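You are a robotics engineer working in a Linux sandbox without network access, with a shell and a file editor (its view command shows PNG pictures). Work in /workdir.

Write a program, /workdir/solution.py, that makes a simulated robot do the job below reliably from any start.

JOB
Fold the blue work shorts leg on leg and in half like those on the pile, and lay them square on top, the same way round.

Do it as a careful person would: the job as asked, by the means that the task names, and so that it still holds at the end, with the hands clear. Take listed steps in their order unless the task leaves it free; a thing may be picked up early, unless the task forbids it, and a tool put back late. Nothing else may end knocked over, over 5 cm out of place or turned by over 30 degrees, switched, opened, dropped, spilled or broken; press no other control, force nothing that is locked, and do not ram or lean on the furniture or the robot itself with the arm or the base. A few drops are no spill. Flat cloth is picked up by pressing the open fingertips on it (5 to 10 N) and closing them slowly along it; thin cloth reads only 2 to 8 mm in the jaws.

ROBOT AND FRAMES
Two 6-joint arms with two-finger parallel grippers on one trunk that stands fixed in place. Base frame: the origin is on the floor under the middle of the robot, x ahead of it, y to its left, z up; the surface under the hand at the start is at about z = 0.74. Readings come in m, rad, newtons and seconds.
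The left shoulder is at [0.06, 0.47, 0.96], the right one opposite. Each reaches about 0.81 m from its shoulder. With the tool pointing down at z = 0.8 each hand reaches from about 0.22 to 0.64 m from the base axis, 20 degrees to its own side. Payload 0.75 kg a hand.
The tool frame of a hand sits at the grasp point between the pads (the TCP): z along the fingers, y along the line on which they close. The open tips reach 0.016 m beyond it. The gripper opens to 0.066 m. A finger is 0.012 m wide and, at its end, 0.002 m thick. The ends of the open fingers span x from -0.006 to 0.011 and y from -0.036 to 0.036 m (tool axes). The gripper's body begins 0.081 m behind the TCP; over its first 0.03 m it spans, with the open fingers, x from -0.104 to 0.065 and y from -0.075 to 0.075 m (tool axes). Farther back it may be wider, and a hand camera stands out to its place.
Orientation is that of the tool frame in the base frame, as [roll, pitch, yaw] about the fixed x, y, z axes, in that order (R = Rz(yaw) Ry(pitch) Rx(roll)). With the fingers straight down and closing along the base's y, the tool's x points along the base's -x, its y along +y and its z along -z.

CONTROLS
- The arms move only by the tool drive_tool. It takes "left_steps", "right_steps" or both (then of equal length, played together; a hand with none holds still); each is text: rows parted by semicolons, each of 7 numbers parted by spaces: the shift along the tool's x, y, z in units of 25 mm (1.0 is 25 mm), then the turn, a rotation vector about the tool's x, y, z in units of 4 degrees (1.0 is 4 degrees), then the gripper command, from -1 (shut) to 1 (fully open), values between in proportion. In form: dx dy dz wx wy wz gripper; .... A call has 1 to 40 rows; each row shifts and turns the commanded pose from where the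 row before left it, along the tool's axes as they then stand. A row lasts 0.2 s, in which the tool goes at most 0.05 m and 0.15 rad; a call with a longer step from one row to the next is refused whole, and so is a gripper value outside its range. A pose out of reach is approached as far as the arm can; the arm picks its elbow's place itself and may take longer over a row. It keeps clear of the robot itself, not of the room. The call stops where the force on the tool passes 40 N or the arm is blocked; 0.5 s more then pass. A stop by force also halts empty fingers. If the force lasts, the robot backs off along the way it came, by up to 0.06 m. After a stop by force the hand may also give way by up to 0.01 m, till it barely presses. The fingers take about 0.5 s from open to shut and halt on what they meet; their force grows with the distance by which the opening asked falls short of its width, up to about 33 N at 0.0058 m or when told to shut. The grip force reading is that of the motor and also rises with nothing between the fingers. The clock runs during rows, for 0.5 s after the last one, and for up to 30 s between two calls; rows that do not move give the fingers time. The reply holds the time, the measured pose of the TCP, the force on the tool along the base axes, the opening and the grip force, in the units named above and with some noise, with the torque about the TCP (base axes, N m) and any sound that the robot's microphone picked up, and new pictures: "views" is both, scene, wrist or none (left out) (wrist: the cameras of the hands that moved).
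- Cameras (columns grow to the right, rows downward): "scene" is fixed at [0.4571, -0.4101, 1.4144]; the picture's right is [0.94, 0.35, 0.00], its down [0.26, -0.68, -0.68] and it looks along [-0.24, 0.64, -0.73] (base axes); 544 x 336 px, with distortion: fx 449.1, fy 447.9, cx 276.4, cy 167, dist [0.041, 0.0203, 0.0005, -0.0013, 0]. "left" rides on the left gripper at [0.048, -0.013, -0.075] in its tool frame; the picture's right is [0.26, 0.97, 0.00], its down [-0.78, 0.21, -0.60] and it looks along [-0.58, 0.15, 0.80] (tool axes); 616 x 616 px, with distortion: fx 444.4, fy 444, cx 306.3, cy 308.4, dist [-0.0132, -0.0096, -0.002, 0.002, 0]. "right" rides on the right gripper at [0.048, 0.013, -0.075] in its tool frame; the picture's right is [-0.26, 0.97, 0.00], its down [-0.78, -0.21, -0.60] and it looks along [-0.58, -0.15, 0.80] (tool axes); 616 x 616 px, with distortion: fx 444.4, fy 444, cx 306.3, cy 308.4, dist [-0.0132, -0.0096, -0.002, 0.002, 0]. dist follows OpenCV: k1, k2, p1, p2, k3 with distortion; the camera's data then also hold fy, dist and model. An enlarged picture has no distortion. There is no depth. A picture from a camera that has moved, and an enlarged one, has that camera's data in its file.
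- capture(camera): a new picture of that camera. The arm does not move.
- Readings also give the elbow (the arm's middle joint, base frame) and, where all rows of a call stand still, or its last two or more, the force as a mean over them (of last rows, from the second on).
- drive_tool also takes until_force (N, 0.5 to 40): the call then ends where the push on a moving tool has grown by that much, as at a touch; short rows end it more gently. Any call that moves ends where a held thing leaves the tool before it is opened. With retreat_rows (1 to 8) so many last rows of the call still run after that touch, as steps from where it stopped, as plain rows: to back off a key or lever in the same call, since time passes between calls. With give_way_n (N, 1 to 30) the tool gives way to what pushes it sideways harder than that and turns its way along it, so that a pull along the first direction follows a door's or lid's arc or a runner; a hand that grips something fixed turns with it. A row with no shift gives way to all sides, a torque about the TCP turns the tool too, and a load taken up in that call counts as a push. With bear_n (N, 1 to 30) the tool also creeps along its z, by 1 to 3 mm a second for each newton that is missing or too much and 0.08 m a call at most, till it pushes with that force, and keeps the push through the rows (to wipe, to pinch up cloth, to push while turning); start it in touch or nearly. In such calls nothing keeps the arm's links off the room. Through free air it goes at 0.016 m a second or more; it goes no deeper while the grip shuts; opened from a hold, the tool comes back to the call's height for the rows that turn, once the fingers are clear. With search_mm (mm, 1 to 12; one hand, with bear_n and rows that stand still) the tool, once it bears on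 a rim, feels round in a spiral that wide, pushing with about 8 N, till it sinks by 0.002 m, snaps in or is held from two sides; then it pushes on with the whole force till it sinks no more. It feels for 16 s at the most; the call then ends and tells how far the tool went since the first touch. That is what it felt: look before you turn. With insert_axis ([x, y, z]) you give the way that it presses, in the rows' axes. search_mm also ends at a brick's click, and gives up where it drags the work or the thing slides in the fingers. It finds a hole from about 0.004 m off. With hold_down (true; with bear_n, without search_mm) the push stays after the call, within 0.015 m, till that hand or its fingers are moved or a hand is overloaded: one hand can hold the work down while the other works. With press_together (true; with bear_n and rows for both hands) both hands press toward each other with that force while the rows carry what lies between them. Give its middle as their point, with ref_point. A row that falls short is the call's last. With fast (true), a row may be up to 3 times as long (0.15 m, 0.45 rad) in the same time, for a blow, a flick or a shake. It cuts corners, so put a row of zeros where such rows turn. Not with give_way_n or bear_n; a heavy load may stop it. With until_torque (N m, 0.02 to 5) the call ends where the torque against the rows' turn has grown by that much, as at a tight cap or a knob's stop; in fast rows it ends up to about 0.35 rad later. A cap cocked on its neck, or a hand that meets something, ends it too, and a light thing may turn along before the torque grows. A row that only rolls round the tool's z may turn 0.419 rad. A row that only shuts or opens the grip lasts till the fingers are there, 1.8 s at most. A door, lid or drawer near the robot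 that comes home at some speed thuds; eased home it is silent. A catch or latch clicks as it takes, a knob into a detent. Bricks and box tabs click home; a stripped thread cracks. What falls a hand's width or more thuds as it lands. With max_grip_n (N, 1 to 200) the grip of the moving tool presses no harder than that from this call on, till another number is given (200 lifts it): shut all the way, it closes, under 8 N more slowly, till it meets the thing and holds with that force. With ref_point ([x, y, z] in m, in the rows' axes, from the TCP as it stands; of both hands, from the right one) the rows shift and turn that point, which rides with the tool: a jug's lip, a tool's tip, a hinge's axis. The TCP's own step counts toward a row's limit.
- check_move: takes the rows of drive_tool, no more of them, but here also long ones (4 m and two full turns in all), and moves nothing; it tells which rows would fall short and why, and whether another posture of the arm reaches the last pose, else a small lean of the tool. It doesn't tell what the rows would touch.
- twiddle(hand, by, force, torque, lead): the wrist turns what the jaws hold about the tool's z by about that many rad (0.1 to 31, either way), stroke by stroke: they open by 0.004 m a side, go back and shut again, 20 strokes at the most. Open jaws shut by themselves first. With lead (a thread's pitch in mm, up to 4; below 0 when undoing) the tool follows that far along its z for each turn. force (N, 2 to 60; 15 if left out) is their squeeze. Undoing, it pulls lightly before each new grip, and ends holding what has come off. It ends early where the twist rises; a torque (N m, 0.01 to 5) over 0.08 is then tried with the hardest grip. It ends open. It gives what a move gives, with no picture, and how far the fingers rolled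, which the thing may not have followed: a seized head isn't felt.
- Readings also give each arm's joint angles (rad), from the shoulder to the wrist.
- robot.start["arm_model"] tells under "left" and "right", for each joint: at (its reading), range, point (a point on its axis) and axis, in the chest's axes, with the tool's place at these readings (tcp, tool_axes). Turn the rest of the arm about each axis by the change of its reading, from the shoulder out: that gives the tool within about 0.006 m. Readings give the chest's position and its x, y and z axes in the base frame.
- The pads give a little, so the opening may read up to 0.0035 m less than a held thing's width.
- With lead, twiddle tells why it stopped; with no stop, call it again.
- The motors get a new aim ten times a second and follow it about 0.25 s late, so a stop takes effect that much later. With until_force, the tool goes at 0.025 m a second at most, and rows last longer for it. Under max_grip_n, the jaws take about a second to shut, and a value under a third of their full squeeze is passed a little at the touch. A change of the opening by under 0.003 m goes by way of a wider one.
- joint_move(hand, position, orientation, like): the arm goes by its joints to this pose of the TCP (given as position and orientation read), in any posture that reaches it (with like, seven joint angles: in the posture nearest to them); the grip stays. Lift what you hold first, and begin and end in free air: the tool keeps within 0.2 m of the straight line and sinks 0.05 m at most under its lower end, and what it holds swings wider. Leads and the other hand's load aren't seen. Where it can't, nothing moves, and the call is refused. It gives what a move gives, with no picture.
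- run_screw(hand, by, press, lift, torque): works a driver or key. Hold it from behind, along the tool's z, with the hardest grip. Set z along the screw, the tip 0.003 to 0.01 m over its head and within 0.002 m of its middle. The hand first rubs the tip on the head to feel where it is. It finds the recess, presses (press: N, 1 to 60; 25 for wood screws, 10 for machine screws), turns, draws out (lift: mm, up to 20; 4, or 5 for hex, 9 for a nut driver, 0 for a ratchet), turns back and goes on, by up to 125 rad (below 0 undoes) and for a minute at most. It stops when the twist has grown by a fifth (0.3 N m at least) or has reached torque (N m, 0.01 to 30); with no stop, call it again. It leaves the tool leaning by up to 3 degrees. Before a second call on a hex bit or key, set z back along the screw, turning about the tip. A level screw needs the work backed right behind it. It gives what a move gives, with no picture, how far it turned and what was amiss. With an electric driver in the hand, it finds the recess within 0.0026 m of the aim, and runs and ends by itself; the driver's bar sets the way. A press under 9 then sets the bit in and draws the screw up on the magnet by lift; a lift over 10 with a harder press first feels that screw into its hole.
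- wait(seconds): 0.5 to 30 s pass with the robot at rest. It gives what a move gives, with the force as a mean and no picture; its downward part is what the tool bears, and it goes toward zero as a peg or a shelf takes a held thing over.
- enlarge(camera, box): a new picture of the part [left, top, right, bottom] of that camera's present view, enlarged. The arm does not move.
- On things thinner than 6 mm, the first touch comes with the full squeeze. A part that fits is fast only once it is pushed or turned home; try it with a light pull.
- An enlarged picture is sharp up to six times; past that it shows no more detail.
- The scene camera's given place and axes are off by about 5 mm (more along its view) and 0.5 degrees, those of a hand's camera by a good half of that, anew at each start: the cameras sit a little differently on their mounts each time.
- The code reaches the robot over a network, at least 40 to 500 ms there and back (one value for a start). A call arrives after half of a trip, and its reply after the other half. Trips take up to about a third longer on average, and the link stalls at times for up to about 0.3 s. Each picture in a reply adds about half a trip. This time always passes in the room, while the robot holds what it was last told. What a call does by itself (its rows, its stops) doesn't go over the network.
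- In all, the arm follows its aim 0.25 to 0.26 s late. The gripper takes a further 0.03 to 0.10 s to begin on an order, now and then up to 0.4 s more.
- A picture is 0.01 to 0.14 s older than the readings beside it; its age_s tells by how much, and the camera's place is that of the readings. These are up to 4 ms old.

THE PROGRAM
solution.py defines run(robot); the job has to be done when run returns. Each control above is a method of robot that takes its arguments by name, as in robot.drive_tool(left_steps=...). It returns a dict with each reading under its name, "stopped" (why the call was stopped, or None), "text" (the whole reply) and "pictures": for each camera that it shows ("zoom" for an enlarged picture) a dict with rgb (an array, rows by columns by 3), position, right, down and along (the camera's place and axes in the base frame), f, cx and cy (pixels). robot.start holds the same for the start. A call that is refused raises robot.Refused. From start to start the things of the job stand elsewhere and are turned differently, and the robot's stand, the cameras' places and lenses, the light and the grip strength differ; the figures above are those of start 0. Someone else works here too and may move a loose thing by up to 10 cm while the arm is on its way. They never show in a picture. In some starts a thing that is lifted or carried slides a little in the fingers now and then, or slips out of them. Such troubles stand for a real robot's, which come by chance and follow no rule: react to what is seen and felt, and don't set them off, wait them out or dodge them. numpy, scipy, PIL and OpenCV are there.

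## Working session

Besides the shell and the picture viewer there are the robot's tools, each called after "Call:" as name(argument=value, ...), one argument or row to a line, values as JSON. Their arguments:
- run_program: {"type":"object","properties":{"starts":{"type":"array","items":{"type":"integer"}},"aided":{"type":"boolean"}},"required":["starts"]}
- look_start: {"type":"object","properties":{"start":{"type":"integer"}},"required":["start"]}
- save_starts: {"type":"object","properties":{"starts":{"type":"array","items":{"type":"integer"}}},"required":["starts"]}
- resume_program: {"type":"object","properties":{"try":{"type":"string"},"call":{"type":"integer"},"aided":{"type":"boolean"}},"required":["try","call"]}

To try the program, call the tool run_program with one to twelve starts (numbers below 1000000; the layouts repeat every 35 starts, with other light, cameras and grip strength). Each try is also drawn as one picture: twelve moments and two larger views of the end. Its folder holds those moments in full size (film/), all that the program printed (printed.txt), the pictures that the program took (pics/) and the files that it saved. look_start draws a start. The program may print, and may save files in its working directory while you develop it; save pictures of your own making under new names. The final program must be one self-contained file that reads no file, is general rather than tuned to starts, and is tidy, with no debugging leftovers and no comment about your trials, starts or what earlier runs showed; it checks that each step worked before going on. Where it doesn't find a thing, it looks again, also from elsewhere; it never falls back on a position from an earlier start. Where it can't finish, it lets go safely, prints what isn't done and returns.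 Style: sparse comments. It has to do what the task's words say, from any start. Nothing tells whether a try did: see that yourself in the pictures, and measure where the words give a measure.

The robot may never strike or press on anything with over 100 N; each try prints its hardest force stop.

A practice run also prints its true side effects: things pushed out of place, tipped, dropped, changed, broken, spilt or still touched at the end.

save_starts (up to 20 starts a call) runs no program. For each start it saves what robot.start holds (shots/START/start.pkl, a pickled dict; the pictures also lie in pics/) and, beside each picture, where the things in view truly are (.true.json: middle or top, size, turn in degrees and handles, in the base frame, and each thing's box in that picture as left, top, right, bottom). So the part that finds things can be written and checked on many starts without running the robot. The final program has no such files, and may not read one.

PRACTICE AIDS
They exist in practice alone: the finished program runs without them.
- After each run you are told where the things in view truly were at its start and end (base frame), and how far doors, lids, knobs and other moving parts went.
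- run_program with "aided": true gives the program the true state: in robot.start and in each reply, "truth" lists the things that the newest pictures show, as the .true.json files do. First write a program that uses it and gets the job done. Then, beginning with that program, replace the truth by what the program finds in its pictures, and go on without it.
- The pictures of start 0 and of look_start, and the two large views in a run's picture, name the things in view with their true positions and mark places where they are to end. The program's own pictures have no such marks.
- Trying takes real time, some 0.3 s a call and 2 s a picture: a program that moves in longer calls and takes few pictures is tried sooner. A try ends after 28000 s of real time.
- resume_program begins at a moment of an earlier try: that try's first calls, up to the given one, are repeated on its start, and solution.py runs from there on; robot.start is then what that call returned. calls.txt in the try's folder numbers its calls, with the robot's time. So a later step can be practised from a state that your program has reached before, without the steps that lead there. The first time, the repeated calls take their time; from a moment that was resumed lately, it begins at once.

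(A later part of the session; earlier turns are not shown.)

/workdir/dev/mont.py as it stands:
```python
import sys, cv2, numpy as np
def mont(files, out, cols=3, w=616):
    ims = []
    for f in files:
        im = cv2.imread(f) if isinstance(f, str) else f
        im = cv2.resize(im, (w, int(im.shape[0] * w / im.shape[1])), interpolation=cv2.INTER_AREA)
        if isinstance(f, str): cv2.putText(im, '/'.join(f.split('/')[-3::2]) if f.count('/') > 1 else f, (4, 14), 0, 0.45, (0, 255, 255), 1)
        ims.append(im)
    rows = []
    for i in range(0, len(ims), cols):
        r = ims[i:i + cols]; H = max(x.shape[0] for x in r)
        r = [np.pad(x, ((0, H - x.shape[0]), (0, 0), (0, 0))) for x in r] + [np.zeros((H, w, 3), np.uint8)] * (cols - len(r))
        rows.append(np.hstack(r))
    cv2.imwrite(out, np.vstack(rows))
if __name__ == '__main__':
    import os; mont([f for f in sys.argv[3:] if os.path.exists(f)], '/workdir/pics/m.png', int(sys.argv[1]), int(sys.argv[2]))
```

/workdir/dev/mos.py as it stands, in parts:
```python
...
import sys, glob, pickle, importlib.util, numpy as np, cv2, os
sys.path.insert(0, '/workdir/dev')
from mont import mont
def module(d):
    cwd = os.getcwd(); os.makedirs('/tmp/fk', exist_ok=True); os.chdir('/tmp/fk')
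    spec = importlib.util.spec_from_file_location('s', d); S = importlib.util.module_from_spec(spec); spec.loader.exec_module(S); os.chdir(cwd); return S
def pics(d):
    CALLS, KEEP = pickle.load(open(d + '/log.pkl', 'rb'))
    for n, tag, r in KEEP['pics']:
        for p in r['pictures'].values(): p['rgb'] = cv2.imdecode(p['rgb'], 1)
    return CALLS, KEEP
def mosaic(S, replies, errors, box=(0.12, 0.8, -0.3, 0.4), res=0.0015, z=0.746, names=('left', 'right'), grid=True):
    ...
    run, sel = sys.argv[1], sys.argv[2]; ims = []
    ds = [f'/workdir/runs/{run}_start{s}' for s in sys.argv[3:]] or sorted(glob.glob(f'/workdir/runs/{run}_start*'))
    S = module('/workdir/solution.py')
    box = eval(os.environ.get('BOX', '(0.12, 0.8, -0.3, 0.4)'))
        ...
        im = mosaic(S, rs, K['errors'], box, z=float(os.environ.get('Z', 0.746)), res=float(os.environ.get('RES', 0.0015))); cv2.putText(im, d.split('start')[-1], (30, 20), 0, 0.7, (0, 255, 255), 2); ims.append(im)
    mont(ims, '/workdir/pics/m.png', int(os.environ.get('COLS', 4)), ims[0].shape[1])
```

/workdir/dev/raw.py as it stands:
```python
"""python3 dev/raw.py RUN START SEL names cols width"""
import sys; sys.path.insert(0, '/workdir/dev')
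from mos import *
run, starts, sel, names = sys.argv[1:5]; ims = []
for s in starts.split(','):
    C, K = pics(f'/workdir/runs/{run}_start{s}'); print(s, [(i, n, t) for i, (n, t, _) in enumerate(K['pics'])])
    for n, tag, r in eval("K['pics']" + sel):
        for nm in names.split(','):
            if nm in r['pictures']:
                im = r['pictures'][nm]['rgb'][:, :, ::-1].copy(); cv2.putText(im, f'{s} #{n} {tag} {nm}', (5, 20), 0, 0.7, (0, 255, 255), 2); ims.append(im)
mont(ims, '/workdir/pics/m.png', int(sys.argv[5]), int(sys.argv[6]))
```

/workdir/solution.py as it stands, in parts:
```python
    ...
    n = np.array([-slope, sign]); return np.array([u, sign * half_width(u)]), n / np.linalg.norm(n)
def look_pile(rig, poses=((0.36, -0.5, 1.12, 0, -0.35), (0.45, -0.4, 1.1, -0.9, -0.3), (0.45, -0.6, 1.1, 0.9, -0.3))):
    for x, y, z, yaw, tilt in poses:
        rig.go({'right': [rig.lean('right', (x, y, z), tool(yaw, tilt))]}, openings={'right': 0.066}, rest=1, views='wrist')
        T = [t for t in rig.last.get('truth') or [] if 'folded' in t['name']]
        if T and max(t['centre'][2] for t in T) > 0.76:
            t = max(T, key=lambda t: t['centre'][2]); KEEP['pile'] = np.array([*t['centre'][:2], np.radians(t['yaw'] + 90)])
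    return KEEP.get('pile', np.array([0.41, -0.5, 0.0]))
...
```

Call:
run_program(
  starts=[31,20,11,26,24,12,21,17,7,19,10,3],
  aided=true,
)

```text
start 31: the program ran to its end; ended at 136 s after 59 calls; force stops 1, the hardest at 40 N; side effects: none; picture: runs/013_start31/film.png
truly, at the start (base frame, m): blue work shorts middle [0.468, 0.04, 0.743]; folded work shorts middle [0.493, -0.474, 0.764], turned -95.0 degrees; folded work shorts middle [0.473, -0.468, 0.748], turned -97.0 degrees
truly, at the end (base frame, m): blue work shorts middle [0.449, -0.492, 0.785]; folded work shorts middle [0.493, -0.474, 0.764], turned -95.0 degrees; folded work shorts middle [0.473, -0.468, 0.748], turned -97.0 degrees
real 1525 sim 136.1

start 20: the program ran to its end; ended at 64 s after 25 calls; force stops 0; side effects: work shorts is still touched; picture: runs/013_start20/film.png
truly, at the start (base frame, m): blue work shorts middle [0.418, 0.09, 0.743]; folded work shorts middle [0.353, -0.455, 0.764], turned -92.0 degrees; folded work shorts middle [0.333, -0.454, 0.748], turned -95.0 degrees
truly, at the end (base frame, m): blue work shorts middle [0.488, -0.12, 0.747]
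QUIT no grip
real 570 sim 63.9

start 11: the program ran to its end; ended at 60 s after 25 calls; force stops 0; side effects: work shorts is still touched; picture: runs/013_start11/film.png
truly, at the start (base frame, m): blue work shorts middle [0.418, -0.06, 0.743]; folded work shorts middle [0.35, -0.556, 0.764], turned -87.0 degrees; folded work shorts middle [0.33, -0.558, 0.748], turned -90.0 degrees
truly, at the end (base frame, m): blue work shorts middle [0.489, -0.123, 0.743]
QUIT no grip
real 516 sim 59.7

start 26: the program ran to its end; ended at 55 s after 27 calls; force stops 0; side effects: work shorts is still touched; picture: runs/013_start26/film.png
truly, at the start (base frame, m): blue work shorts middle [0.418, -0.11, 0.743]
truly, at the end (base frame, m): blue work shorts middle [0.483, -0.164, 0.743]
QUIT no grip
real 520 sim 54.7

start 24: the program ran to its end; ended at 60 s after 25 calls; force stops 1, the hardest at 42 N; side effects: none; picture: runs/013_start24/film.png
truly, at the start (base frame, m): blue work shorts middle [0.418, 0.09, 0.743]; folded work shorts middle [0.441, -0.443, 0.764], turned -107.0 degrees; folded work shorts middle [0.432, -0.428, 0.748], turned -110.0 degrees
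truly, at the end (base frame, m): blue work shorts middle [0.488, -0.117, 0.749]
QUIT no grip
real 571 sim 59.4

start 12: the program ran to its end; ended at 135 s after 58 calls; force stops 2, the hardest at 46 N; side effects: none; picture: runs/013_start12/film.png
truly, at the start (base frame, m): blue work shorts middle [0.468, 0.04, 0.743]
truly, at the end (base frame, m): blue work shorts middle [0.435, -0.367, 0.771]; folded work shorts middle [0.448, -0.525, 0.764], turned -88.0 degrees; folded work shorts middle [0.428, -0.527, 0.748], turned -91.0 degrees
real 1505 sim 135.2

start 21: the program ran to its end; ended at 159 s after 53 calls; force stops 0; side effects: none; picture: runs/013_start21/film.png
truly, at the start (base frame, m): blue work shorts middle [0.418, -0.01, 0.743]
truly, at the end (base frame, m): blue work shorts middle [0.359, -0.365, 0.765]; folded work shorts middle [0.364, -0.574, 0.764], turned -73.0 degrees; folded work shorts middle [0.343, -0.57, 0.748], turned -76.0 degrees
real 1539 sim 158.2

start 17: the program ran to its end; ended at 53 s after 25 calls; force stops 0; side effects: work shorts is still touched; picture: runs/013_start17/film.png
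truly, at the start (base frame, m): blue work shorts middle [0.418, -0.01, 0.743]; folded work shorts middle [0.427, -0.542, 0.764], turned -97.0 degrees; folded work shorts middle [0.41, -0.533, 0.748], turned -100.0 degrees
truly, at the end (base frame, m): blue work shorts middle [0.503, -0.108, 0.744]
QUIT no grip
real 502 sim 52.5

start 7: the program ran to its end; ended at 130 s after 53 calls; force stops 0; side effects: none; picture: runs/013_start7/film.png
truly, at the start (base frame, m): blue work shorts middle [0.468, 0.04, 0.743]; folded work shorts middle [0.431, -0.457, 0.764], turned -88.0 degrees; folded work shorts middle [0.411, -0.459, 0.748], turned -91.0 degrees
truly, at the end (base frame, m): blue work shorts middle [0.409, -0.222, 0.766]; folded work shorts middle [0.431, -0.457, 0.764], turned -88.0 degrees; folded work shorts middle [0.411, -0.459, 0.748], turned -91.0 degrees
real 1316 sim 129.7

start 19: the program ran to its end; ended at 66 s after 26 calls; force stops 0; side effects: work shorts is still touched; picture: runs/013_start19/film.png
truly, at the start (base frame, m): blue work shorts middle [0.434, 0.055, 0.743]
truly, at the end (base frame, m): blue work shorts middle [0.498, -0.12, 0.744]
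QUIT no grip
real 588 sim 65.5

start 10: the program ran to its end; ended at 141 s after 53 calls; force stops 4, the hardest at 50 N; side effects: none; picture: runs/013_start10/film.png
truly, at the start (base frame, m): blue work shorts middle [0.418, -0.01, 0.743]
truly, at the end (base frame, m): blue work shorts middle [0.468, -0.217, 0.753]; folded work shorts middle [0.383, -0.528, 0.764], turned -85.0 degrees; folded work shorts middle [0.402, -0.55, 0.748], turned -80.0 degrees
real 1225 sim 141.0

start 3: the program ran to its end; ended at 55 s after 25 calls; force stops 0; side effects: work shorts is still touched; picture: runs/013_start3/film.png
truly, at the start (base frame, m): blue work shorts middle [0.418, -0.01, 0.743]
truly, at the end (base frame, m): blue work shorts middle [0.491, -0.105, 0.744]
QUIT no grip
real 511 sim 54.5
```

```bash
cd /workdir; for s in 31 20 11 26 24 12 21 17 7 19 10 3; do echo == $s; grep -vE '^#|so far|SURVEY|PILE|^ROOM' runs/013_start$s/log.txt | sed 's/np.float64//g; s/out of reach, approached as far as the arm can//; s/(the readings are.*//; s/array//g' | cut -c1-190; done
```

```text
== 31
SHIFT [ 0.039 -0.17 ] 0.03999999999999996
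   pressed {'right': ([-1.0, 0.0, -1.0], 24.6)}
   closed {'right': ([0.0, -7.0, 1.0], 12.6, 0.0025)}
AFTER SHIFT [ 0.479 -0.13   0.004] 1.36
   !! right hand : row 1 (row 1: the arm would meet the robot's body; short by 0.003 m and 0.0 rad)
   pressed {'right': ([-1.0, -3.0, 3.0], 3.4), 'left': ([1.0, 0.0, 5.0], 2.0)}
   !! right hand : row 1 (row 1: the arm would meet the robot's body; short by 0.026 m and 0.0 rad)
   closed {'right': ([-23.0, -5.0, 2.0], 2.7, 0.0435), 'left': ([11.0, 17.0, -1.0], 14.9, 0.0389)}
   !! right hand : row 3 (row 3: the arm would meet the robot's body; short by 0.013 m and 0.0 rad)
   pressed {'right': ([4.0, 6.0, -2.0], 4.5), 'left': ([9.0, -5.0, -1.0], 26.4)}
   !! right hand : row 1 (row 1: the arm would meet the robot's body; short by 0.026 m and 0.017 rad)
   closed {'right': ([-18.0, 4.0, -2.0], 4.3, 0.0441), 'left': ([18.0, 13.0, -1.0], 28.8, 0.0392)}
TOP [0.424 0.111 0.332] 0.22
LATE [0.428 0.128 0.287] 0.7000000000000001
PLACED {'left': (([ 0.12 , -0.184]), ([0.119, 0.215])), 'right': (([-0.212, -0.3  ]), ([-0.21 ,  0.305]))}
STRIP [0.412 0.134 0.402] 1.62 [1089.25    0.      5.5 ]
LAY AT [ 0.379  0.091 -0.087] [-0.04  0.39] target [ 0.385 -0.301 -0.087]
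   !! stopped in row 4 (left hand): the force on the tool passed its limit at 40 N 
   pressed {'left': ([8.0, -7.0, 3.0], 5.5), 'right': ([-0.0, 3.0, 3.0], 0.7)}
   closed {'left': ([4.0, 3.0, 1.0], 31.7, 0.0), 'right': ([9.0, -3.0, 1.0], 31.2, 0.0076)}
   !! stopped in row 1 (left hand): the held thing left the tool; the commanded pose is now the measured one
BUNDLE [ 0.467  0.068 -0.334] 0.48 [ 0.089 -0.015] [384.25 208.75  24.25]
STACK [ 0.077 -0.345] 0.13191929662132196 False
   pressed {'right': ([2.0, 3.0, 5.0], 31.5)}
   closed {'right': ([3.0, -6.0, 7.0], 21.4, 0.0108)}
== 20
SHIFT [ 0.087 -0.22 ] 0.07999999999999993
   pressed {'right': ([-2.0, 1.0, -2.0], 22.9)}
   closed {'right': ([-0.0, -5.0, -1.0], 10.5, 0.0048)}
AFTER SHIFT [ 0.479 -0.137  0.027] 1.26
   !! right hand : row 1 (row 1: the arm would meet the robot's body; short by 0.009 m and 0.0 rad)
   pressed {'right': ([-0.0, 1.0, 17.0], 2.5), 'left': ([1.0, 1.0, 5.0], 2.6)}
   !! right hand : row 1 (row 1: the arm would meet the robot's body; short by 0.034 m and 0.017 rad)
   closed {'right': ([-21.0, -3.0, 16.0], 2.5, 0.0435), 'left': ([11.0, 17.0, -4.0], 16.2, 0.0389)}
   !! right hand : row 1 (row 1: the arm would meet the robot's body; short by 0.026 m and 0.0 rad)
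   !! left hand : row 1 (row 1: joint 2 at its end (1 is at the shoulder); short by 0.008 m and 0.0 rad)
   !! right hand : row 1 (row 1: the arm would meet the robot's body; short by 0.017 m and 0.0 rad)
   pressed {'right': ([0.0, -0.0, 11.0], 2.9), 'left': ([1.0, -2.0, -4.0], 18.0)}
   !! right hand : row 1 (row 1: the arm would meet the robot's body; short by 0.031 m and 0.0 rad)
   closed {'right': ([-21.0, -3.0, 11.0], 1.7, 0.0433), 'left': ([11.0, 14.0, -4.0], 23.1, 0.0388)}
   !! right hand : row 1 (row 1: the arm would meet the robot's body; short by 0.05 m and 0.0 rad)
== 11
SHIFT [ 0.086 -0.069] 0.1649999999999999
   pressed {'right': ([2.0, 0.0, 1.0], 25.6)}
   closed {'right': ([6.0, -7.0, 1.0], 14.1, 0.0034)}
AFTER SHIFT [ 0.481 -0.136  0.02 ] 1.4000000000000001
   !! right hand : row 1 (row 1: the arm would meet the robot's body; short by 0.015 m and 0.0 rad)
   pressed {'right': ([0.0, -4.0, 12.0], 1.8), 'left': ([0.0, 0.0, 5.0], 2.2)}
   !! right hand : row 1 (row 1: the arm would meet the robot's body; short by 0.031 m and 0.017 rad)
   closed {'right': ([-21.0, -7.0, 12.0], 2.5, 0.0441), 'left': ([12.0, 16.0, -1.0], 17.4, 0.0387)}
   !! right hand : row 1 (row 1: the arm would meet the robot's body; short by 0.025 m and 0.017 rad)
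   !! left hand : row 1 (row 1: joint 2 at its end (1 is at the shoulder); short by 0.009 m and 0.0 rad)
   !! right hand : row 1 (row 1: the arm would meet the robot's body; short by 0.014 m and 0.0 rad)
   pressed {'right': ([-1.0, 1.0, 11.0], 2.8), 'left': ([0.0, 0.0, -1.0], 19.8)}
   !! right hand : row 1 (row 1: the arm would meet the robot's body; short by 0.031 m and 0.0 rad)
   closed {'right': ([-23.0, -2.0, 11.0], 1.8, 0.0437), 'left': ([11.0, 15.0, -1.0], 26.9, 0.0389)}
   !! right hand : row 1 (row 1: the arm would meet the robot's body; short by 0.025 m and 0.0 rad)
== 26
SHIFT [ 0.085 -0.05 ] 0.1649999999999999
   pressed {'right': ([1.0, 1.0, 2.0], 26.3)}
   closed {'right': ([7.0, -7.0, 2.0], 16.3, 0.0033)}
AFTER SHIFT [ 0.477 -0.175  0.042] 1.3800000000000001
   !! right hand : row 13 (row 13: the arm would meet the robot's body; short by 0.033 m and 0.0 rad)
   !! right hand : row 1 (row 1: the arm would meet the robot's body; short by 0.015 m and 0.0 rad)
   !! right hand : row 1 (row 1: the arm would meet the robot's body; short by 0.014 m and 0.017 rad)
   !! right hand : row 1 (row 1: the arm would meet the robot's body; short by 0.04 m and 0.017 rad)
   pressed {'right': ([1.0, -2.0, 38.0], 2.1), 'left': ([-0.0, 1.0, 0.0], 3.1)}
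   !! right hand : row 1 (row 1: the arm would meet the robot's body; short by 0.044 m and 0.017 rad)
   closed {'right': ([-21.0, -6.0, 38.0], 1.6, 0.0441), 'left': ([12.0, 18.0, -0.0], 15.6, 0.0436)}
   !! right hand : row 1 (row 1: the arm would meet the robot's body; short by 0.006 m and 0.0 rad)
   !! left hand : row 1 (row 1: joint 2 at its end (1 is at the shoulder); short by 0.008 m and 0.0 rad)
   !! right hand : row 1 (row 1: the arm would meet the robot's body; short by 0.024 m and 0.0 rad)
   pressed {'right': ([0.0, -2.0, 13.0], -0.6), 'left': ([-1.0, -3.0, -1.0], 20.2)}
   !! right hand : row 1 (row 1: the arm would meet the robot's body; short by 0.031 m and 0.017 rad)
   closed {'right': ([-21.0, -6.0, 13.0], 0.8, 0.0437), 'left': ([11.0, 16.0, -1.0], 28.0, 0.0445)}
   !! left hand : row 1 (row 1: joint 2 at its end (1 is at the shoulder); short by 0.012 m and 0.017 rad)
   !! right hand : row 1 (row 1: the arm would meet the robot's body; short by 0.03 m and 0.017 rad)
== 24
SHIFT [ 0.085 -0.217] 0.07999999999999993
   pressed {'right': ([-0.0, -0.0, -0.0], 23.6)}
   closed {'right': ([2.0, -5.0, 1.0], 12.4, 0.0052)}
AFTER SHIFT [ 0.478 -0.136  0.02 ] 1.22
   !! right hand : row 1 (row 1: the arm would meet the robot's body; short by 0.007 m and 0.0 rad)
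   pressed {'right': ([1.0, 1.0, 12.0], 3.7), 'left': ([-0.0, -0.0, 6.0], 2.1)}
   !! right hand : row 1 (row 1: the arm would meet the robot's body; short by 0.03 m and 0.0 rad)
   closed {'right': ([-21.0, -2.0, 12.0], 3.9, 0.044), 'left': ([11.0, 18.0, -0.0], 16.7, 0.0439)}
   !! right hand : row 1 (row 1: the arm would meet the robot's body; short by 0.046 m and 0.017 rad)
   !! left hand : row 1 (row 1: joint 2 at its end (1 is at the shoulder); short by 0.014 m and 0.0 rad)
   !! right hand : row 1 (row 1: the arm would meet the robot's body; short by 0.013 m and 0.0 rad)
   pressed {'right': ([1.0, 0.0, 11.0], 7.6), 'left': ([-4.0, -4.0, -0.0], 25.1)}
   !! right hand : row 1 (row 1: the arm would meet the robot's body; short by 0.029 m and 0.0 rad)
   closed {'right': ([-21.0, -2.0, 11.0], 6.5, 0.0441), 'left': ([9.0, 14.0, -1.0], 33.5, 0.044)}
   !! right hand : row 1 (row 1: the arm would meet the robot's body; short by 0.043 m and 0.0 rad)
   !! stopped in row 2 (left hand): the force on the tool passed its limit at 42 N 
== 12
SHIFT [ 0.04  -0.169] 0.044999999999999964
   pressed {'right': ([1.0, 1.0, 1.0], 25.0)}
   closed {'right': ([4.0, -5.0, 2.0], 13.8, 0.0036)}
AFTER SHIFT [ 0.485 -0.131 -0.009] 1.42
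   !! right hand : row 3 (row 3: the arm would meet the robot's body; short by 0.019 m and 0.0 rad)
   pressed {'right': ([3.0, 1.0, 5.0], 1.5), 'left': ([4.0, -3.0, 1.0], 16.5)}
   !! right hand : row 1 (row 1: the arm would meet the robot's body; short by 0.029 m and 0.017 rad)
   closed {'right': ([-19.0, -2.0, 4.0], 1.1, 0.044), 'left': ([14.0, 17.0, 1.0], 20.7, 0.0442)}
   !! left hand : row 1 (row 1: joint 2 at its end (1 is at the shoulder); short by 0.009 m and 0.017 rad)
   !! left hand : row 1 (row 1: joint 2 at its end (1 is at the shoulder); short by 0.019 m and 0.0 rad)
   !! right hand : row 1 (row 1: the arm would meet the robot's body; short by 0.02 m and 0.0 rad)
   pressed {'right': ([13.0, -8.0, -0.0], 15.3), 'left': ([-8.0, 1.0, 1.0], 19.6)}
   !! right hand : row 1 (row 1: the arm would meet the robot's body; short by 0.041 m and 0.035 rad)
   closed {'right': ([-9.0, -10.0, -0.0], 14.3, 0.0428), 'left': ([12.0, 13.0, 1.0], 35.0, 0.0438)}
   !! left hand : row 1 (row 1: joint 2 at its end (1 is at the shoulder); short by 0.022 m and 0.052 rad)
   !! right hand : row 1 (row 1: joint 2 at its end (1 is at the shoulder); short by 0.005 m and 0.0 rad)
TOP [0.444 0.147 0.397] 0.14
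LATE [0.445 0.15  0.383] 0.5
PLACED {'left': (([ 0.127, -0.185]), ([0.117, 0.21 ])), 'right': (([-0.209, -0.302]), ([-0.21 ,  0.297]))}
STRIP [0.444 0.141 0.462] 1.42 [1082.75    0.     23.25]
LAY AT [ 0.307 -0.007  0.035] [0.   0.36] target [ 0.32  -0.366  0.035]
   !! stopped in row 3 (left hand): the force on the tool passed its limit at 40 N 
   pressed {'left': ([11.0, 1.0, 6.0], 4.0), 'right': ([5.0, 1.0, 4.0], 3.4)}
   !! stopped in row 4 (left hand): the force on the tool passed its limit at 46 N 
   closed {'left': ([-5.0, 31.0, 3.0], 5.0, 0.047), 'right': ([20.0, -22.0, 4.0], 2.3, 0.0515)}
BUNDLE [ 0.311 -0.016 -0.041] 0.52 [ 0.003 -0.009] [622.25  20.    52.75]
STACK [ 0.034 -0.342] 0.11708092053571556 False
   pressed {'right': ([0.0, 0.0, 2.0], 28.5)}
   closed {'right': ([-2.0, -7.0, 2.0], 17.2, 0.0074)}
== 21
SHIFT [ 0.088 -0.109] 0.1599999999999999
   pressed {'right': ([0.0, 1.0, -1.0], 25.4)}
   closed {'right': ([3.0, -6.0, -1.0], 11.5, 0.0029)}
AFTER SHIFT [ 0.49  -0.134  0.014] 1.34
   pressed {'right': ([1.0, 2.0, -2.0], 17.0), 'left': ([1.0, -2.0, -1.0], 17.4)}
   closed {'right': ([-5.0, -0.0, -1.0], 6.2, 0.0023), 'left': ([3.0, 7.0, -1.0], 6.5, 0.0019)}
TOP [0.43  0.152 0.279] 0.28
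LATE [0.425 0.144 0.33 ] 0.68
PLACED {'left': (([ 0.122, -0.207]), ([0.119, 0.215])), 'right': (([-0.208, -0.302]), ([-0.21 ,  0.305]))}
STRIP [0.423 0.141 0.348] 1.78 [1099.5    0.     0. ]
LAY AT [ 0.225 -0.059  0.297] [0.14 0.37] target [ 0.199 -0.454  0.297]
   pressed {'left': ([2.0, 1.0, 0.0], 17.8), 'right': ([0.0, 0.0, 0.0], 18.2)}
   closed {'left': ([-0.0, 6.0, 1.0], 9.5, 0.0056), 'right': ([3.0, -7.0, 1.0], 8.7, 0.0028)}
BUNDLE [ 0.22  -0.048  0.289] 0.36 [-0.001  0.012] [577.5  45.5  72. ]
STACK [-0.135 -0.383] 0.06274318595348852 False
   pressed {'right': ([1.0, 0.0, 0.0], 26.9)}
   closed {'right': ([-2.0, -4.0, 1.0], 16.1, 0.0032)}
== 17
SHIFT [ 0.091 -0.116] 0.1599999999999999
   pressed {'right': ([1.0, -1.0, 1.0], 24.9)}
   closed {'right': ([6.0, -7.0, 1.0], 15.0, 0.0067)}
AFTER SHIFT [ 0.489 -0.135  0.009] 1.26
   !! right hand : row 1 (row 1: the arm would meet the robot's body; short by 0.019 m and 0.0 rad)
   pressed {'right': ([-1.0, -1.0, 21.0], 2.2), 'left': ([0.0, -3.0, 5.0], 1.4)}
   !! right hand : row 1 (row 1: the arm would meet the robot's body; short by 0.033 m and 0.017 rad)
   closed {'right': ([-23.0, -4.0, 21.0], 2.8, 0.0437), 'left': ([10.0, 15.0, -2.0], 15.5, 0.039)}
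   !! left hand : row 1 (row 1: joint 2 at its end (1 is at the shoulder); short by 0.008 m and 0.0 rad)
   !! right hand : row 1 (row 1: the arm would meet the robot's body; short by 0.015 m and 0.0 rad)
   pressed {'right': ([1.0, 2.0, 9.0], 2.6), 'left': ([1.0, -1.0, -1.0], 11.4)}
   !! right hand : row 1 (row 1: the arm would meet the robot's body; short by 0.028 m and 0.0 rad)
   closed {'right': ([-21.0, -0.0, 9.0], 1.8, 0.0436), 'left': ([11.0, 16.0, -1.0], 17.9, 0.0395)}
== 7
SHIFT [ 0.035 -0.167] 0.034999999999999955
   pressed {'right': ([-1.0, 2.0, -1.0], 24.5)}
   closed {'right': ([0.0, -7.0, -0.0], 12.9, 0.003)}
AFTER SHIFT [ 0.488 -0.131 -0.026] 1.6400000000000001
   pressed {'right': ([1.0, 2.0, -2.0], 18.5), 'left': ([3.0, -4.0, -2.0], 16.3)}
   closed {'right': ([-6.0, 1.0, -1.0], 7.4, 0.0026), 'left': ([3.0, 5.0, -1.0], 7.3, 0.002)}
TOP [0.435 0.151 0.334] 0.22
LATE [0.436 0.152 0.338] 0.66
PLACED {'left': (([ 0.12 , -0.204]), ([0.119, 0.215])), 'right': (([-0.209, -0.3  ]), ([-0.21 ,  0.305]))}
STRIP [0.431 0.154 0.373] 1.74 [1115.5    0.     0. ]
LAY AT [0.29  0.071 0.035] [0.   0.37] target [ 0.303 -0.298  0.035]
   pressed {'left': ([1.0, 0.0, 1.0], 18.1), 'right': ([1.0, 2.0, 1.0], 19.8)}
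   closed {'left': ([0.0, 3.0, 2.0], 10.1, 0.0081), 'right': ([3.0, -4.0, 1.0], 8.8, 0.0031)}
BUNDLE [0.273 0.085 0.101] 0.32 [-0.016  0.014] [564.5   61.25  68.75]
STACK [-0.019 -0.391] 0.09906223861434571 False
   pressed {'right': ([-1.0, -0.0, -1.0], 26.9)}
   closed {'right': ([1.0, -6.0, 0.0], 16.1, 0.0032)}
== 19
SHIFT [ 0.073 -0.183] 0.06999999999999995
   pressed {'right': ([-1.0, 2.0, -4.0], 22.8)}
   closed {'right': ([2.0, -5.0, -2.0], 11.8, 0.0078)}
AFTER SHIFT [ 0.483 -0.135  0.042] 1.32
   !! right hand : row 14 (row 14: the arm would meet the robot's body; short by 0.004 m and 0.0 rad)
   !! right hand : row 1 (row 1: the arm would meet the robot's body; short by 0.016 m and 0.0 rad)
   pressed {'right': ([-1.0, -1.0, 13.0], 1.4), 'left': ([-1.0, -0.0, -1.0], 5.3)}
   !! right hand : row 1 (row 1: the arm would meet the robot's body; short by 0.031 m and 0.0 rad)
   closed {'right': ([-20.0, -4.0, 13.0], 1.3, 0.039), 'left': ([14.0, 15.0, -1.0], 17.6, 0.0392)}
   !! right hand : row 1 (row 1: the arm would meet the robot's body; short by 0.027 m and 0.0 rad)
   !! left hand : row 1 (row 1: joint 2 at its end (1 is at the shoulder); short by 0.014 m and 0.0 rad)
   !! right hand : row 1 (row 1: the arm would meet the robot's body; short by 0.011 m and 0.0 rad)
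   pressed {'right': ([-1.0, 0.0, 10.0], 2.8), 'left': ([-0.0, 4.0, -2.0], 18.6)}
   !! right hand : row 1 (row 1: the arm would meet the robot's body; short by 0.03 m and 0.0 rad)
   closed {'right': ([-20.0, -3.0, 10.0], 2.4, 0.0385), 'left': ([12.0, 17.0, -2.0], 25.4, 0.0386)}
   !! right hand : row 1 (row 1: the arm would meet the robot's body; short by 0.048 m and 0.0 rad)
== 10
SHIFT [ 0.086 -0.118] 0.1449999999999999
   pressed {'right': ([-2.0, 0.0, -4.0], 22.8)}
   closed {'right': ([1.0, -6.0, -3.0], 11.2, 0.0028)}
AFTER SHIFT [ 0.491 -0.134  0.019] 1.58
   !! right hand : row 3 (row 3: the arm would meet the robot's body; short by 0.017 m and 0.0 rad)
   pressed {'right': ([-1.0, 0.0, -0.0], 2.4), 'left': ([2.0, -1.0, -2.0], 13.5)}
   !! right hand : row 1 (row 1: the arm would meet the robot's body; short by 0.025 m and 0.0 rad)
   closed {'right': ([-20.0, -3.0, -1.0], 2.3, 0.0391), 'left': ([12.0, 16.0, -2.0], 22.2, 0.039)}
TOP [0.419 0.102 0.268] 0.24
LATE [0.425 0.108 0.247] 0.7000000000000001
PLACED {'left': (([ 0.132, -0.163]), ([0.138, 0.205])), 'right': (([-0.214, -0.303]), ([-0.215,  0.305]))}
STRIP [0.404 0.107 0.369] 1.56 [1118.75    0.      1.  ]
LAY AT [ 0.277 -0.099  0.209] [0.08 0.32] target [ 0.265 -0.429  0.209]
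   !! stopped in row 5 (left hand): the force on the tool passed its limit at 45 N 
   pressed {'left': ([7.0, -10.0, 3.0], 3.3), 'right': ([1.0, 1.0, 2.0], 1.2)}
   !! stopped in row 4 (right hand): the force on the tool passed its limit at 50 N 
   closed {'left': ([-4.0, 16.0, 2.0], 1.6, 0.0377), 'right': ([16.0, -20.0, -1.0], 3.0, 0.0538)}
BUNDLE [ 0.268 -0.13   0.377] 0.52 [-0.015 -0.028] [660.     0.25 124.5 ]
STACK [-0.139 -0.292] 0.047957887689312494 False
   !! stopped in row 3 (right hand): the force on the tool passed its limit at 40 N 
   pressed {'right': ([4.0, 1.0, 27.0], 4.4)}
   !! stopped in row 3 (right hand): the force on the tool passed its limit at 45 N 
   closed {'right': ([17.0, -26.0, 27.0], 6.3, 0.0574)}
== 3
SHIFT [ 0.081 -0.115] 0.1399999999999999
   pressed {'right': ([-1.0, 1.0, -1.0], 23.7)}
   closed {'right': ([4.0, -8.0, -0.0], 15.0, 0.0023)}
AFTER SHIFT [ 0.484 -0.128 -0.005] 1.1400000000000001
   !! right hand : row 3 (row 3: the arm would meet the robot's body; short by 0.019 m and 0.0 rad)
   pressed {'right': ([1.0, 0.0, 5.0], 6.3), 'left': ([1.0, -1.0, -3.0], 12.3)}
   !! right hand : row 1 (row 1: the arm would meet the robot's body; short by 0.027 m and 0.0 rad)
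   closed {'right': ([-19.0, -2.0, 5.0], 6.7, 0.039), 'left': ([11.0, 15.0, -3.0], 21.5, 0.039)}
   !! left hand : row 1 (row 1: joint 2 at its end (1 is at the shoulder); short by 0.008 m and 0.0 rad)
   !! right hand : row 1 (row 1: the arm would meet the robot's body; short by 0.008 m and 0.0 rad)
   pressed {'right': ([2.0, -0.0, -1.0], 4.4), 'left': ([-1.0, -1.0, -3.0], 18.0)}
   !! right hand : row 1 (row 1: the arm would meet the robot's body; short by 0.025 m and 0.0 rad)
   closed {'right': ([-18.0, -2.0, -1.0], 4.5, 0.0389), 'left': ([12.0, 15.0, -3.0], 25.1, 0.0394)}
```

```bash
cd /workdir; cat > /tmp/st.py <<'E'
import sys; sys.path.insert(0,'/workdir/dev')
from mos import *
S=module('/workdir/solution.py'); run=sys.argv[1]; cols=[]
for s in sys.argv[2:]:
    C,K=pics(f'/workdir/runs/{run}_start{s}'); P=K['pics']; E=K['errors']; tags=[t for _,t,_ in P]
    groups=[]
    for i,t in enumerate(tags):
        if t in('outlook','look_pile'):
            if groups and groups[-1][-1]==i-1 and tags[i-1]==t: groups[-1].append(i)
            else: groups.append([i])
    ims=[]
    for g,box,z in zip(groups[2:],[(0.15,0.8,-0.5,0.25),(0.15,0.8,-0.4,0.35),(0.15,0.8,-0.45,0.3),(0.1,0.75,-0.8,-0.05)],[0.743,0.746,0.752,0.78]):
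        im=mosaic(S,[P[i][2] for i in g],E,box,res=0.0016,z=z); cv2.putText(im,s,(30,20),0,0.7,(0,255,255),2); ims.append(im)
    cols+=ims+[np.zeros_like(ims[0])]*(4-len(ims))
mont(cols,'/workdir/pics/m.png',4,470)
E
cp /tmp/st.py dev/st.py; python3 dev/st.py 013 21 7 31 12
```

```text
(no output)
```

View /workdir/pics/m.png

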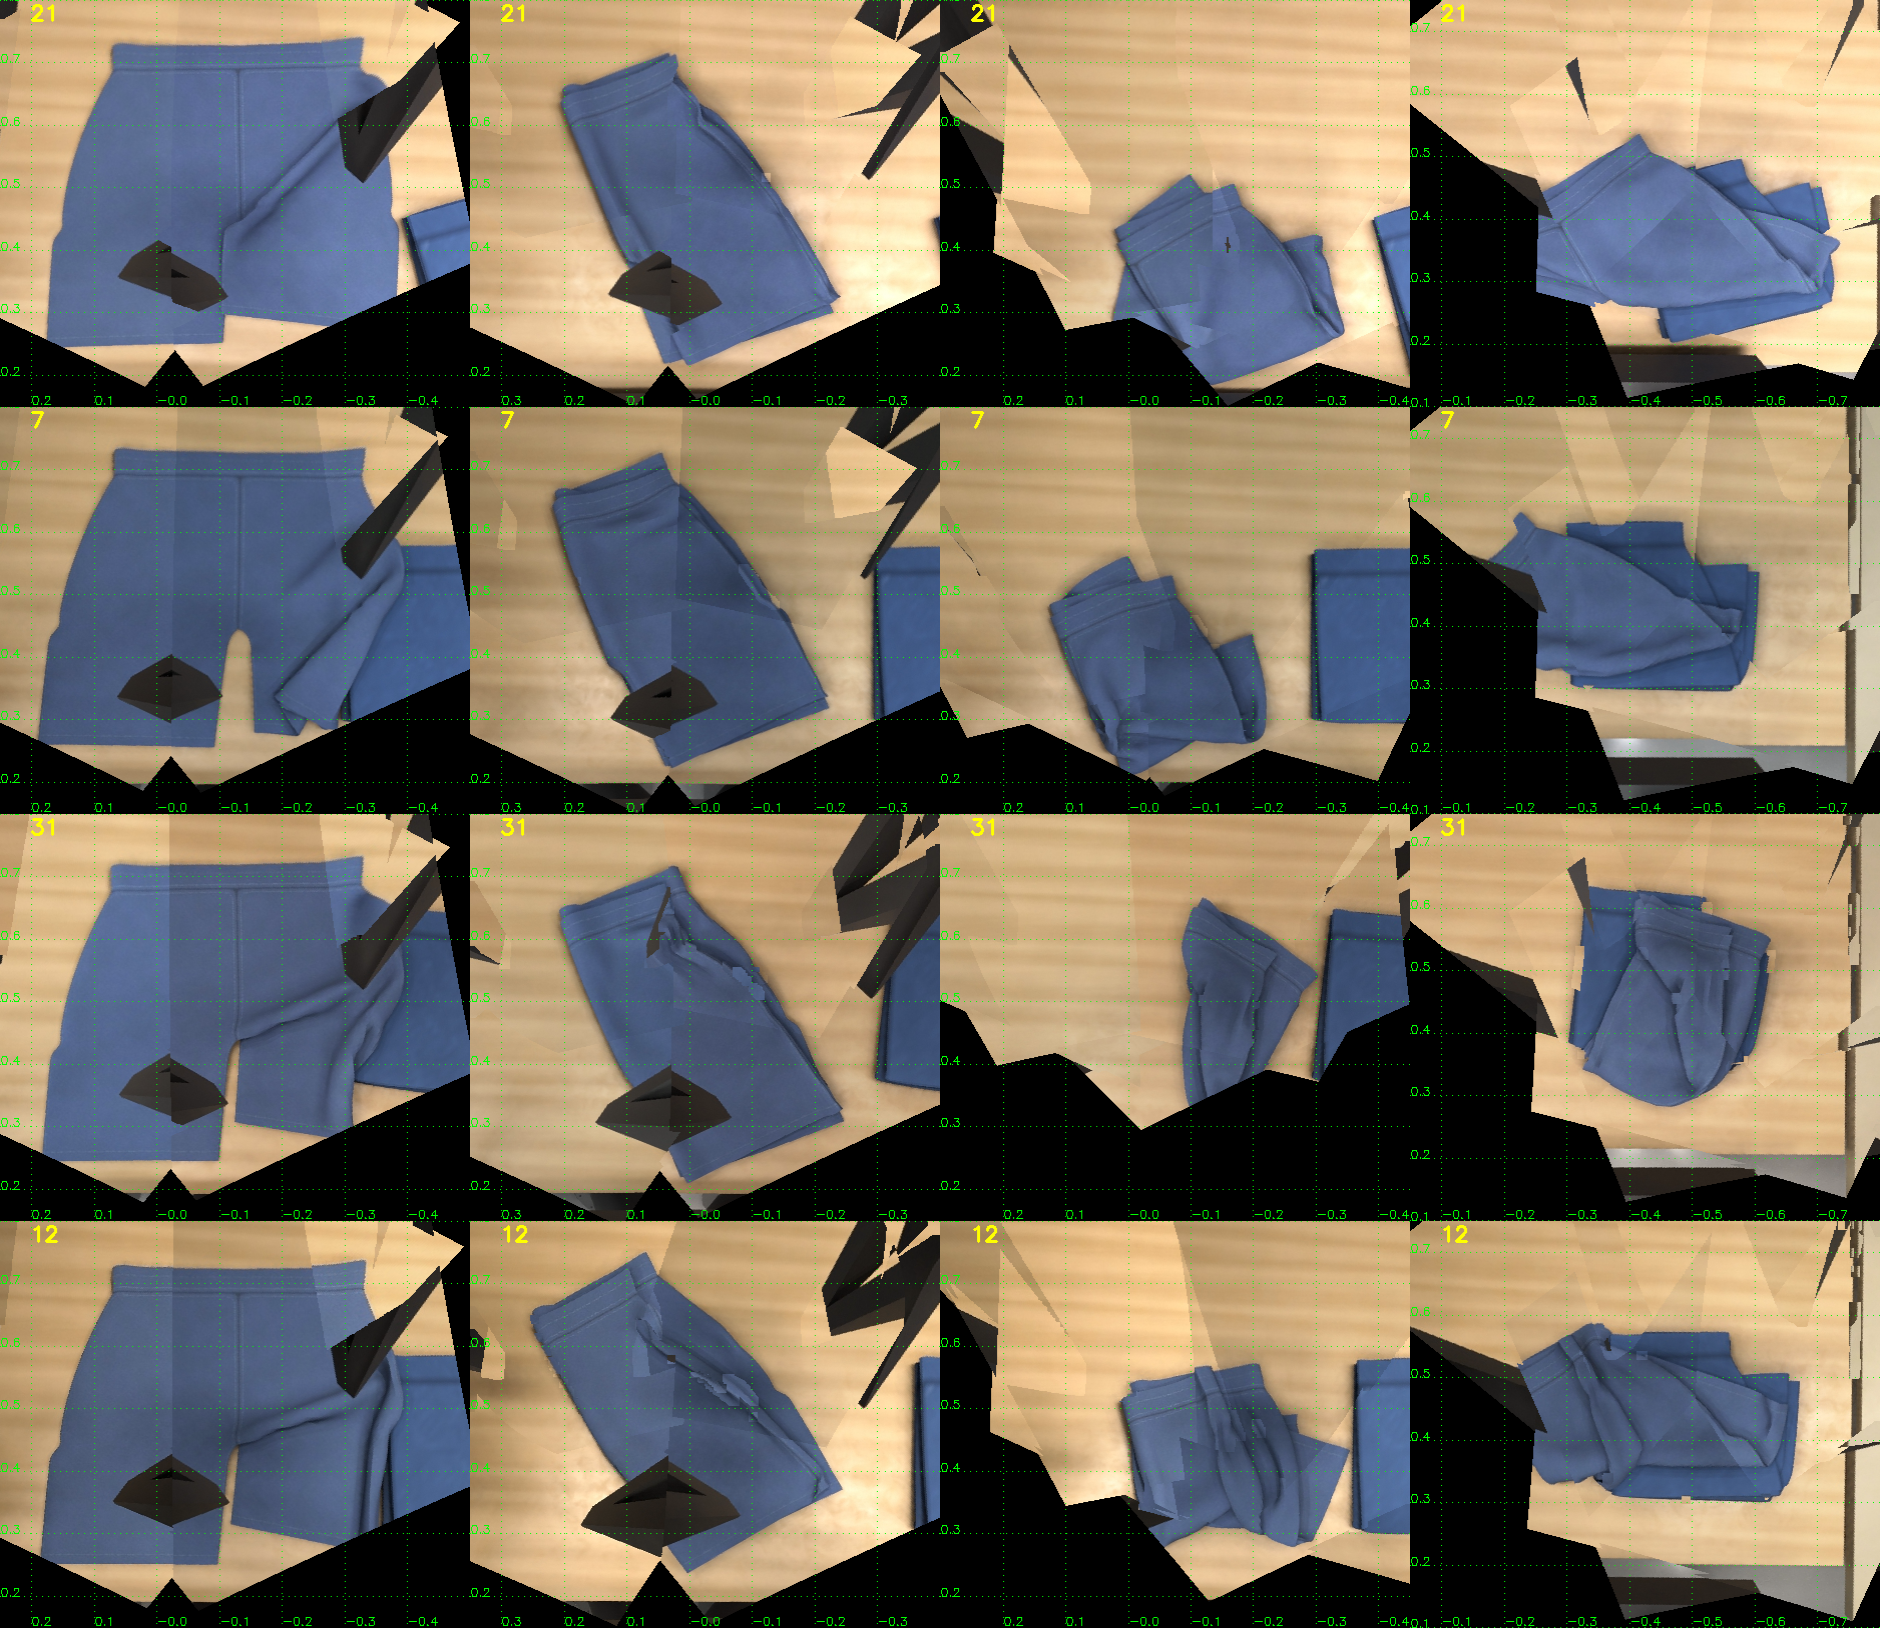

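```bash
cd /workdir; python3 dev/raw.py 013 21,7 '[-18:-12]' right,left 6 320
```

```text
21 [(0, 1, 'outlook'), (1, 2, 'outlook'), (2, 3, 'outlook'), (3, 4, 'outlook'), (4, 5, 'look_pile'), (5, 6, 'look_pile'), (6, 7, 'look_pile'), (7, 15, 'outlook'), (8, 16, 'fold'), (9, 19, 'pinch'), (10, 20, 'fold'), (11, 21, 'fold'), (12, 22, 'fold'), (13, 23, 'fold'), (14, 26, 'outlook'), (15, 27, 'outlook'), (16, 28, 'halve'), (17, 31, 'pinch'), (18, 32, 'halve'), (19, 33, 'halve'), (20, 34, 'halve'), (21, 35, 'halve'), (22, 36, 'halve'), (23, 39, 'outlook'), (24, 40, 'outlook'), (25, 42, 'stack'), (26, 45, 'pinch'), (27, 46, 'stack'), (28, 47, 'stack'), (29, 48, 'stack'), (30, 51, 'look_pile'), (31, 52, 'look_pile'), (32, 53, 'look_pile')]
7 [(0, 1, 'outlook'), (1, 2, 'outlook'), (2, 3, 'outlook'), (3, 4, 'outlook'), (4, 5, 'look_pile'), (5, 6, 'look_pile'), (6, 7, 'look_pile'), (7, 15, 'outlook'), (8, 16, 'fold'), (9, 19, 'pinch'), (10, 20, 'fold'), (11, 21, 'fold'), (12, 22, 'fold'), (13, 23, 'fold'), (14, 26, 'outlook'), (15, 27, 'outlook'), (16, 28, 'halve'), (17, 31, 'pinch'), (18, 32, 'halve'), (19, 33, 'halve'), (20, 34, 'halve'), (21, 35, 'halve'), (22, 36, 'halve'), (23, 39, 'outlook'), (24, 40, 'outlook'), (25, 42, 'stack'), (26, 45, 'pinch'), (27, 46, 'stack'), (28, 47, 'stack'), (29, 48, 'stack'), (30, 51, 'look_pile'), (31, 52, 'look_pile'), (32, 53, 'look_pile')]
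```

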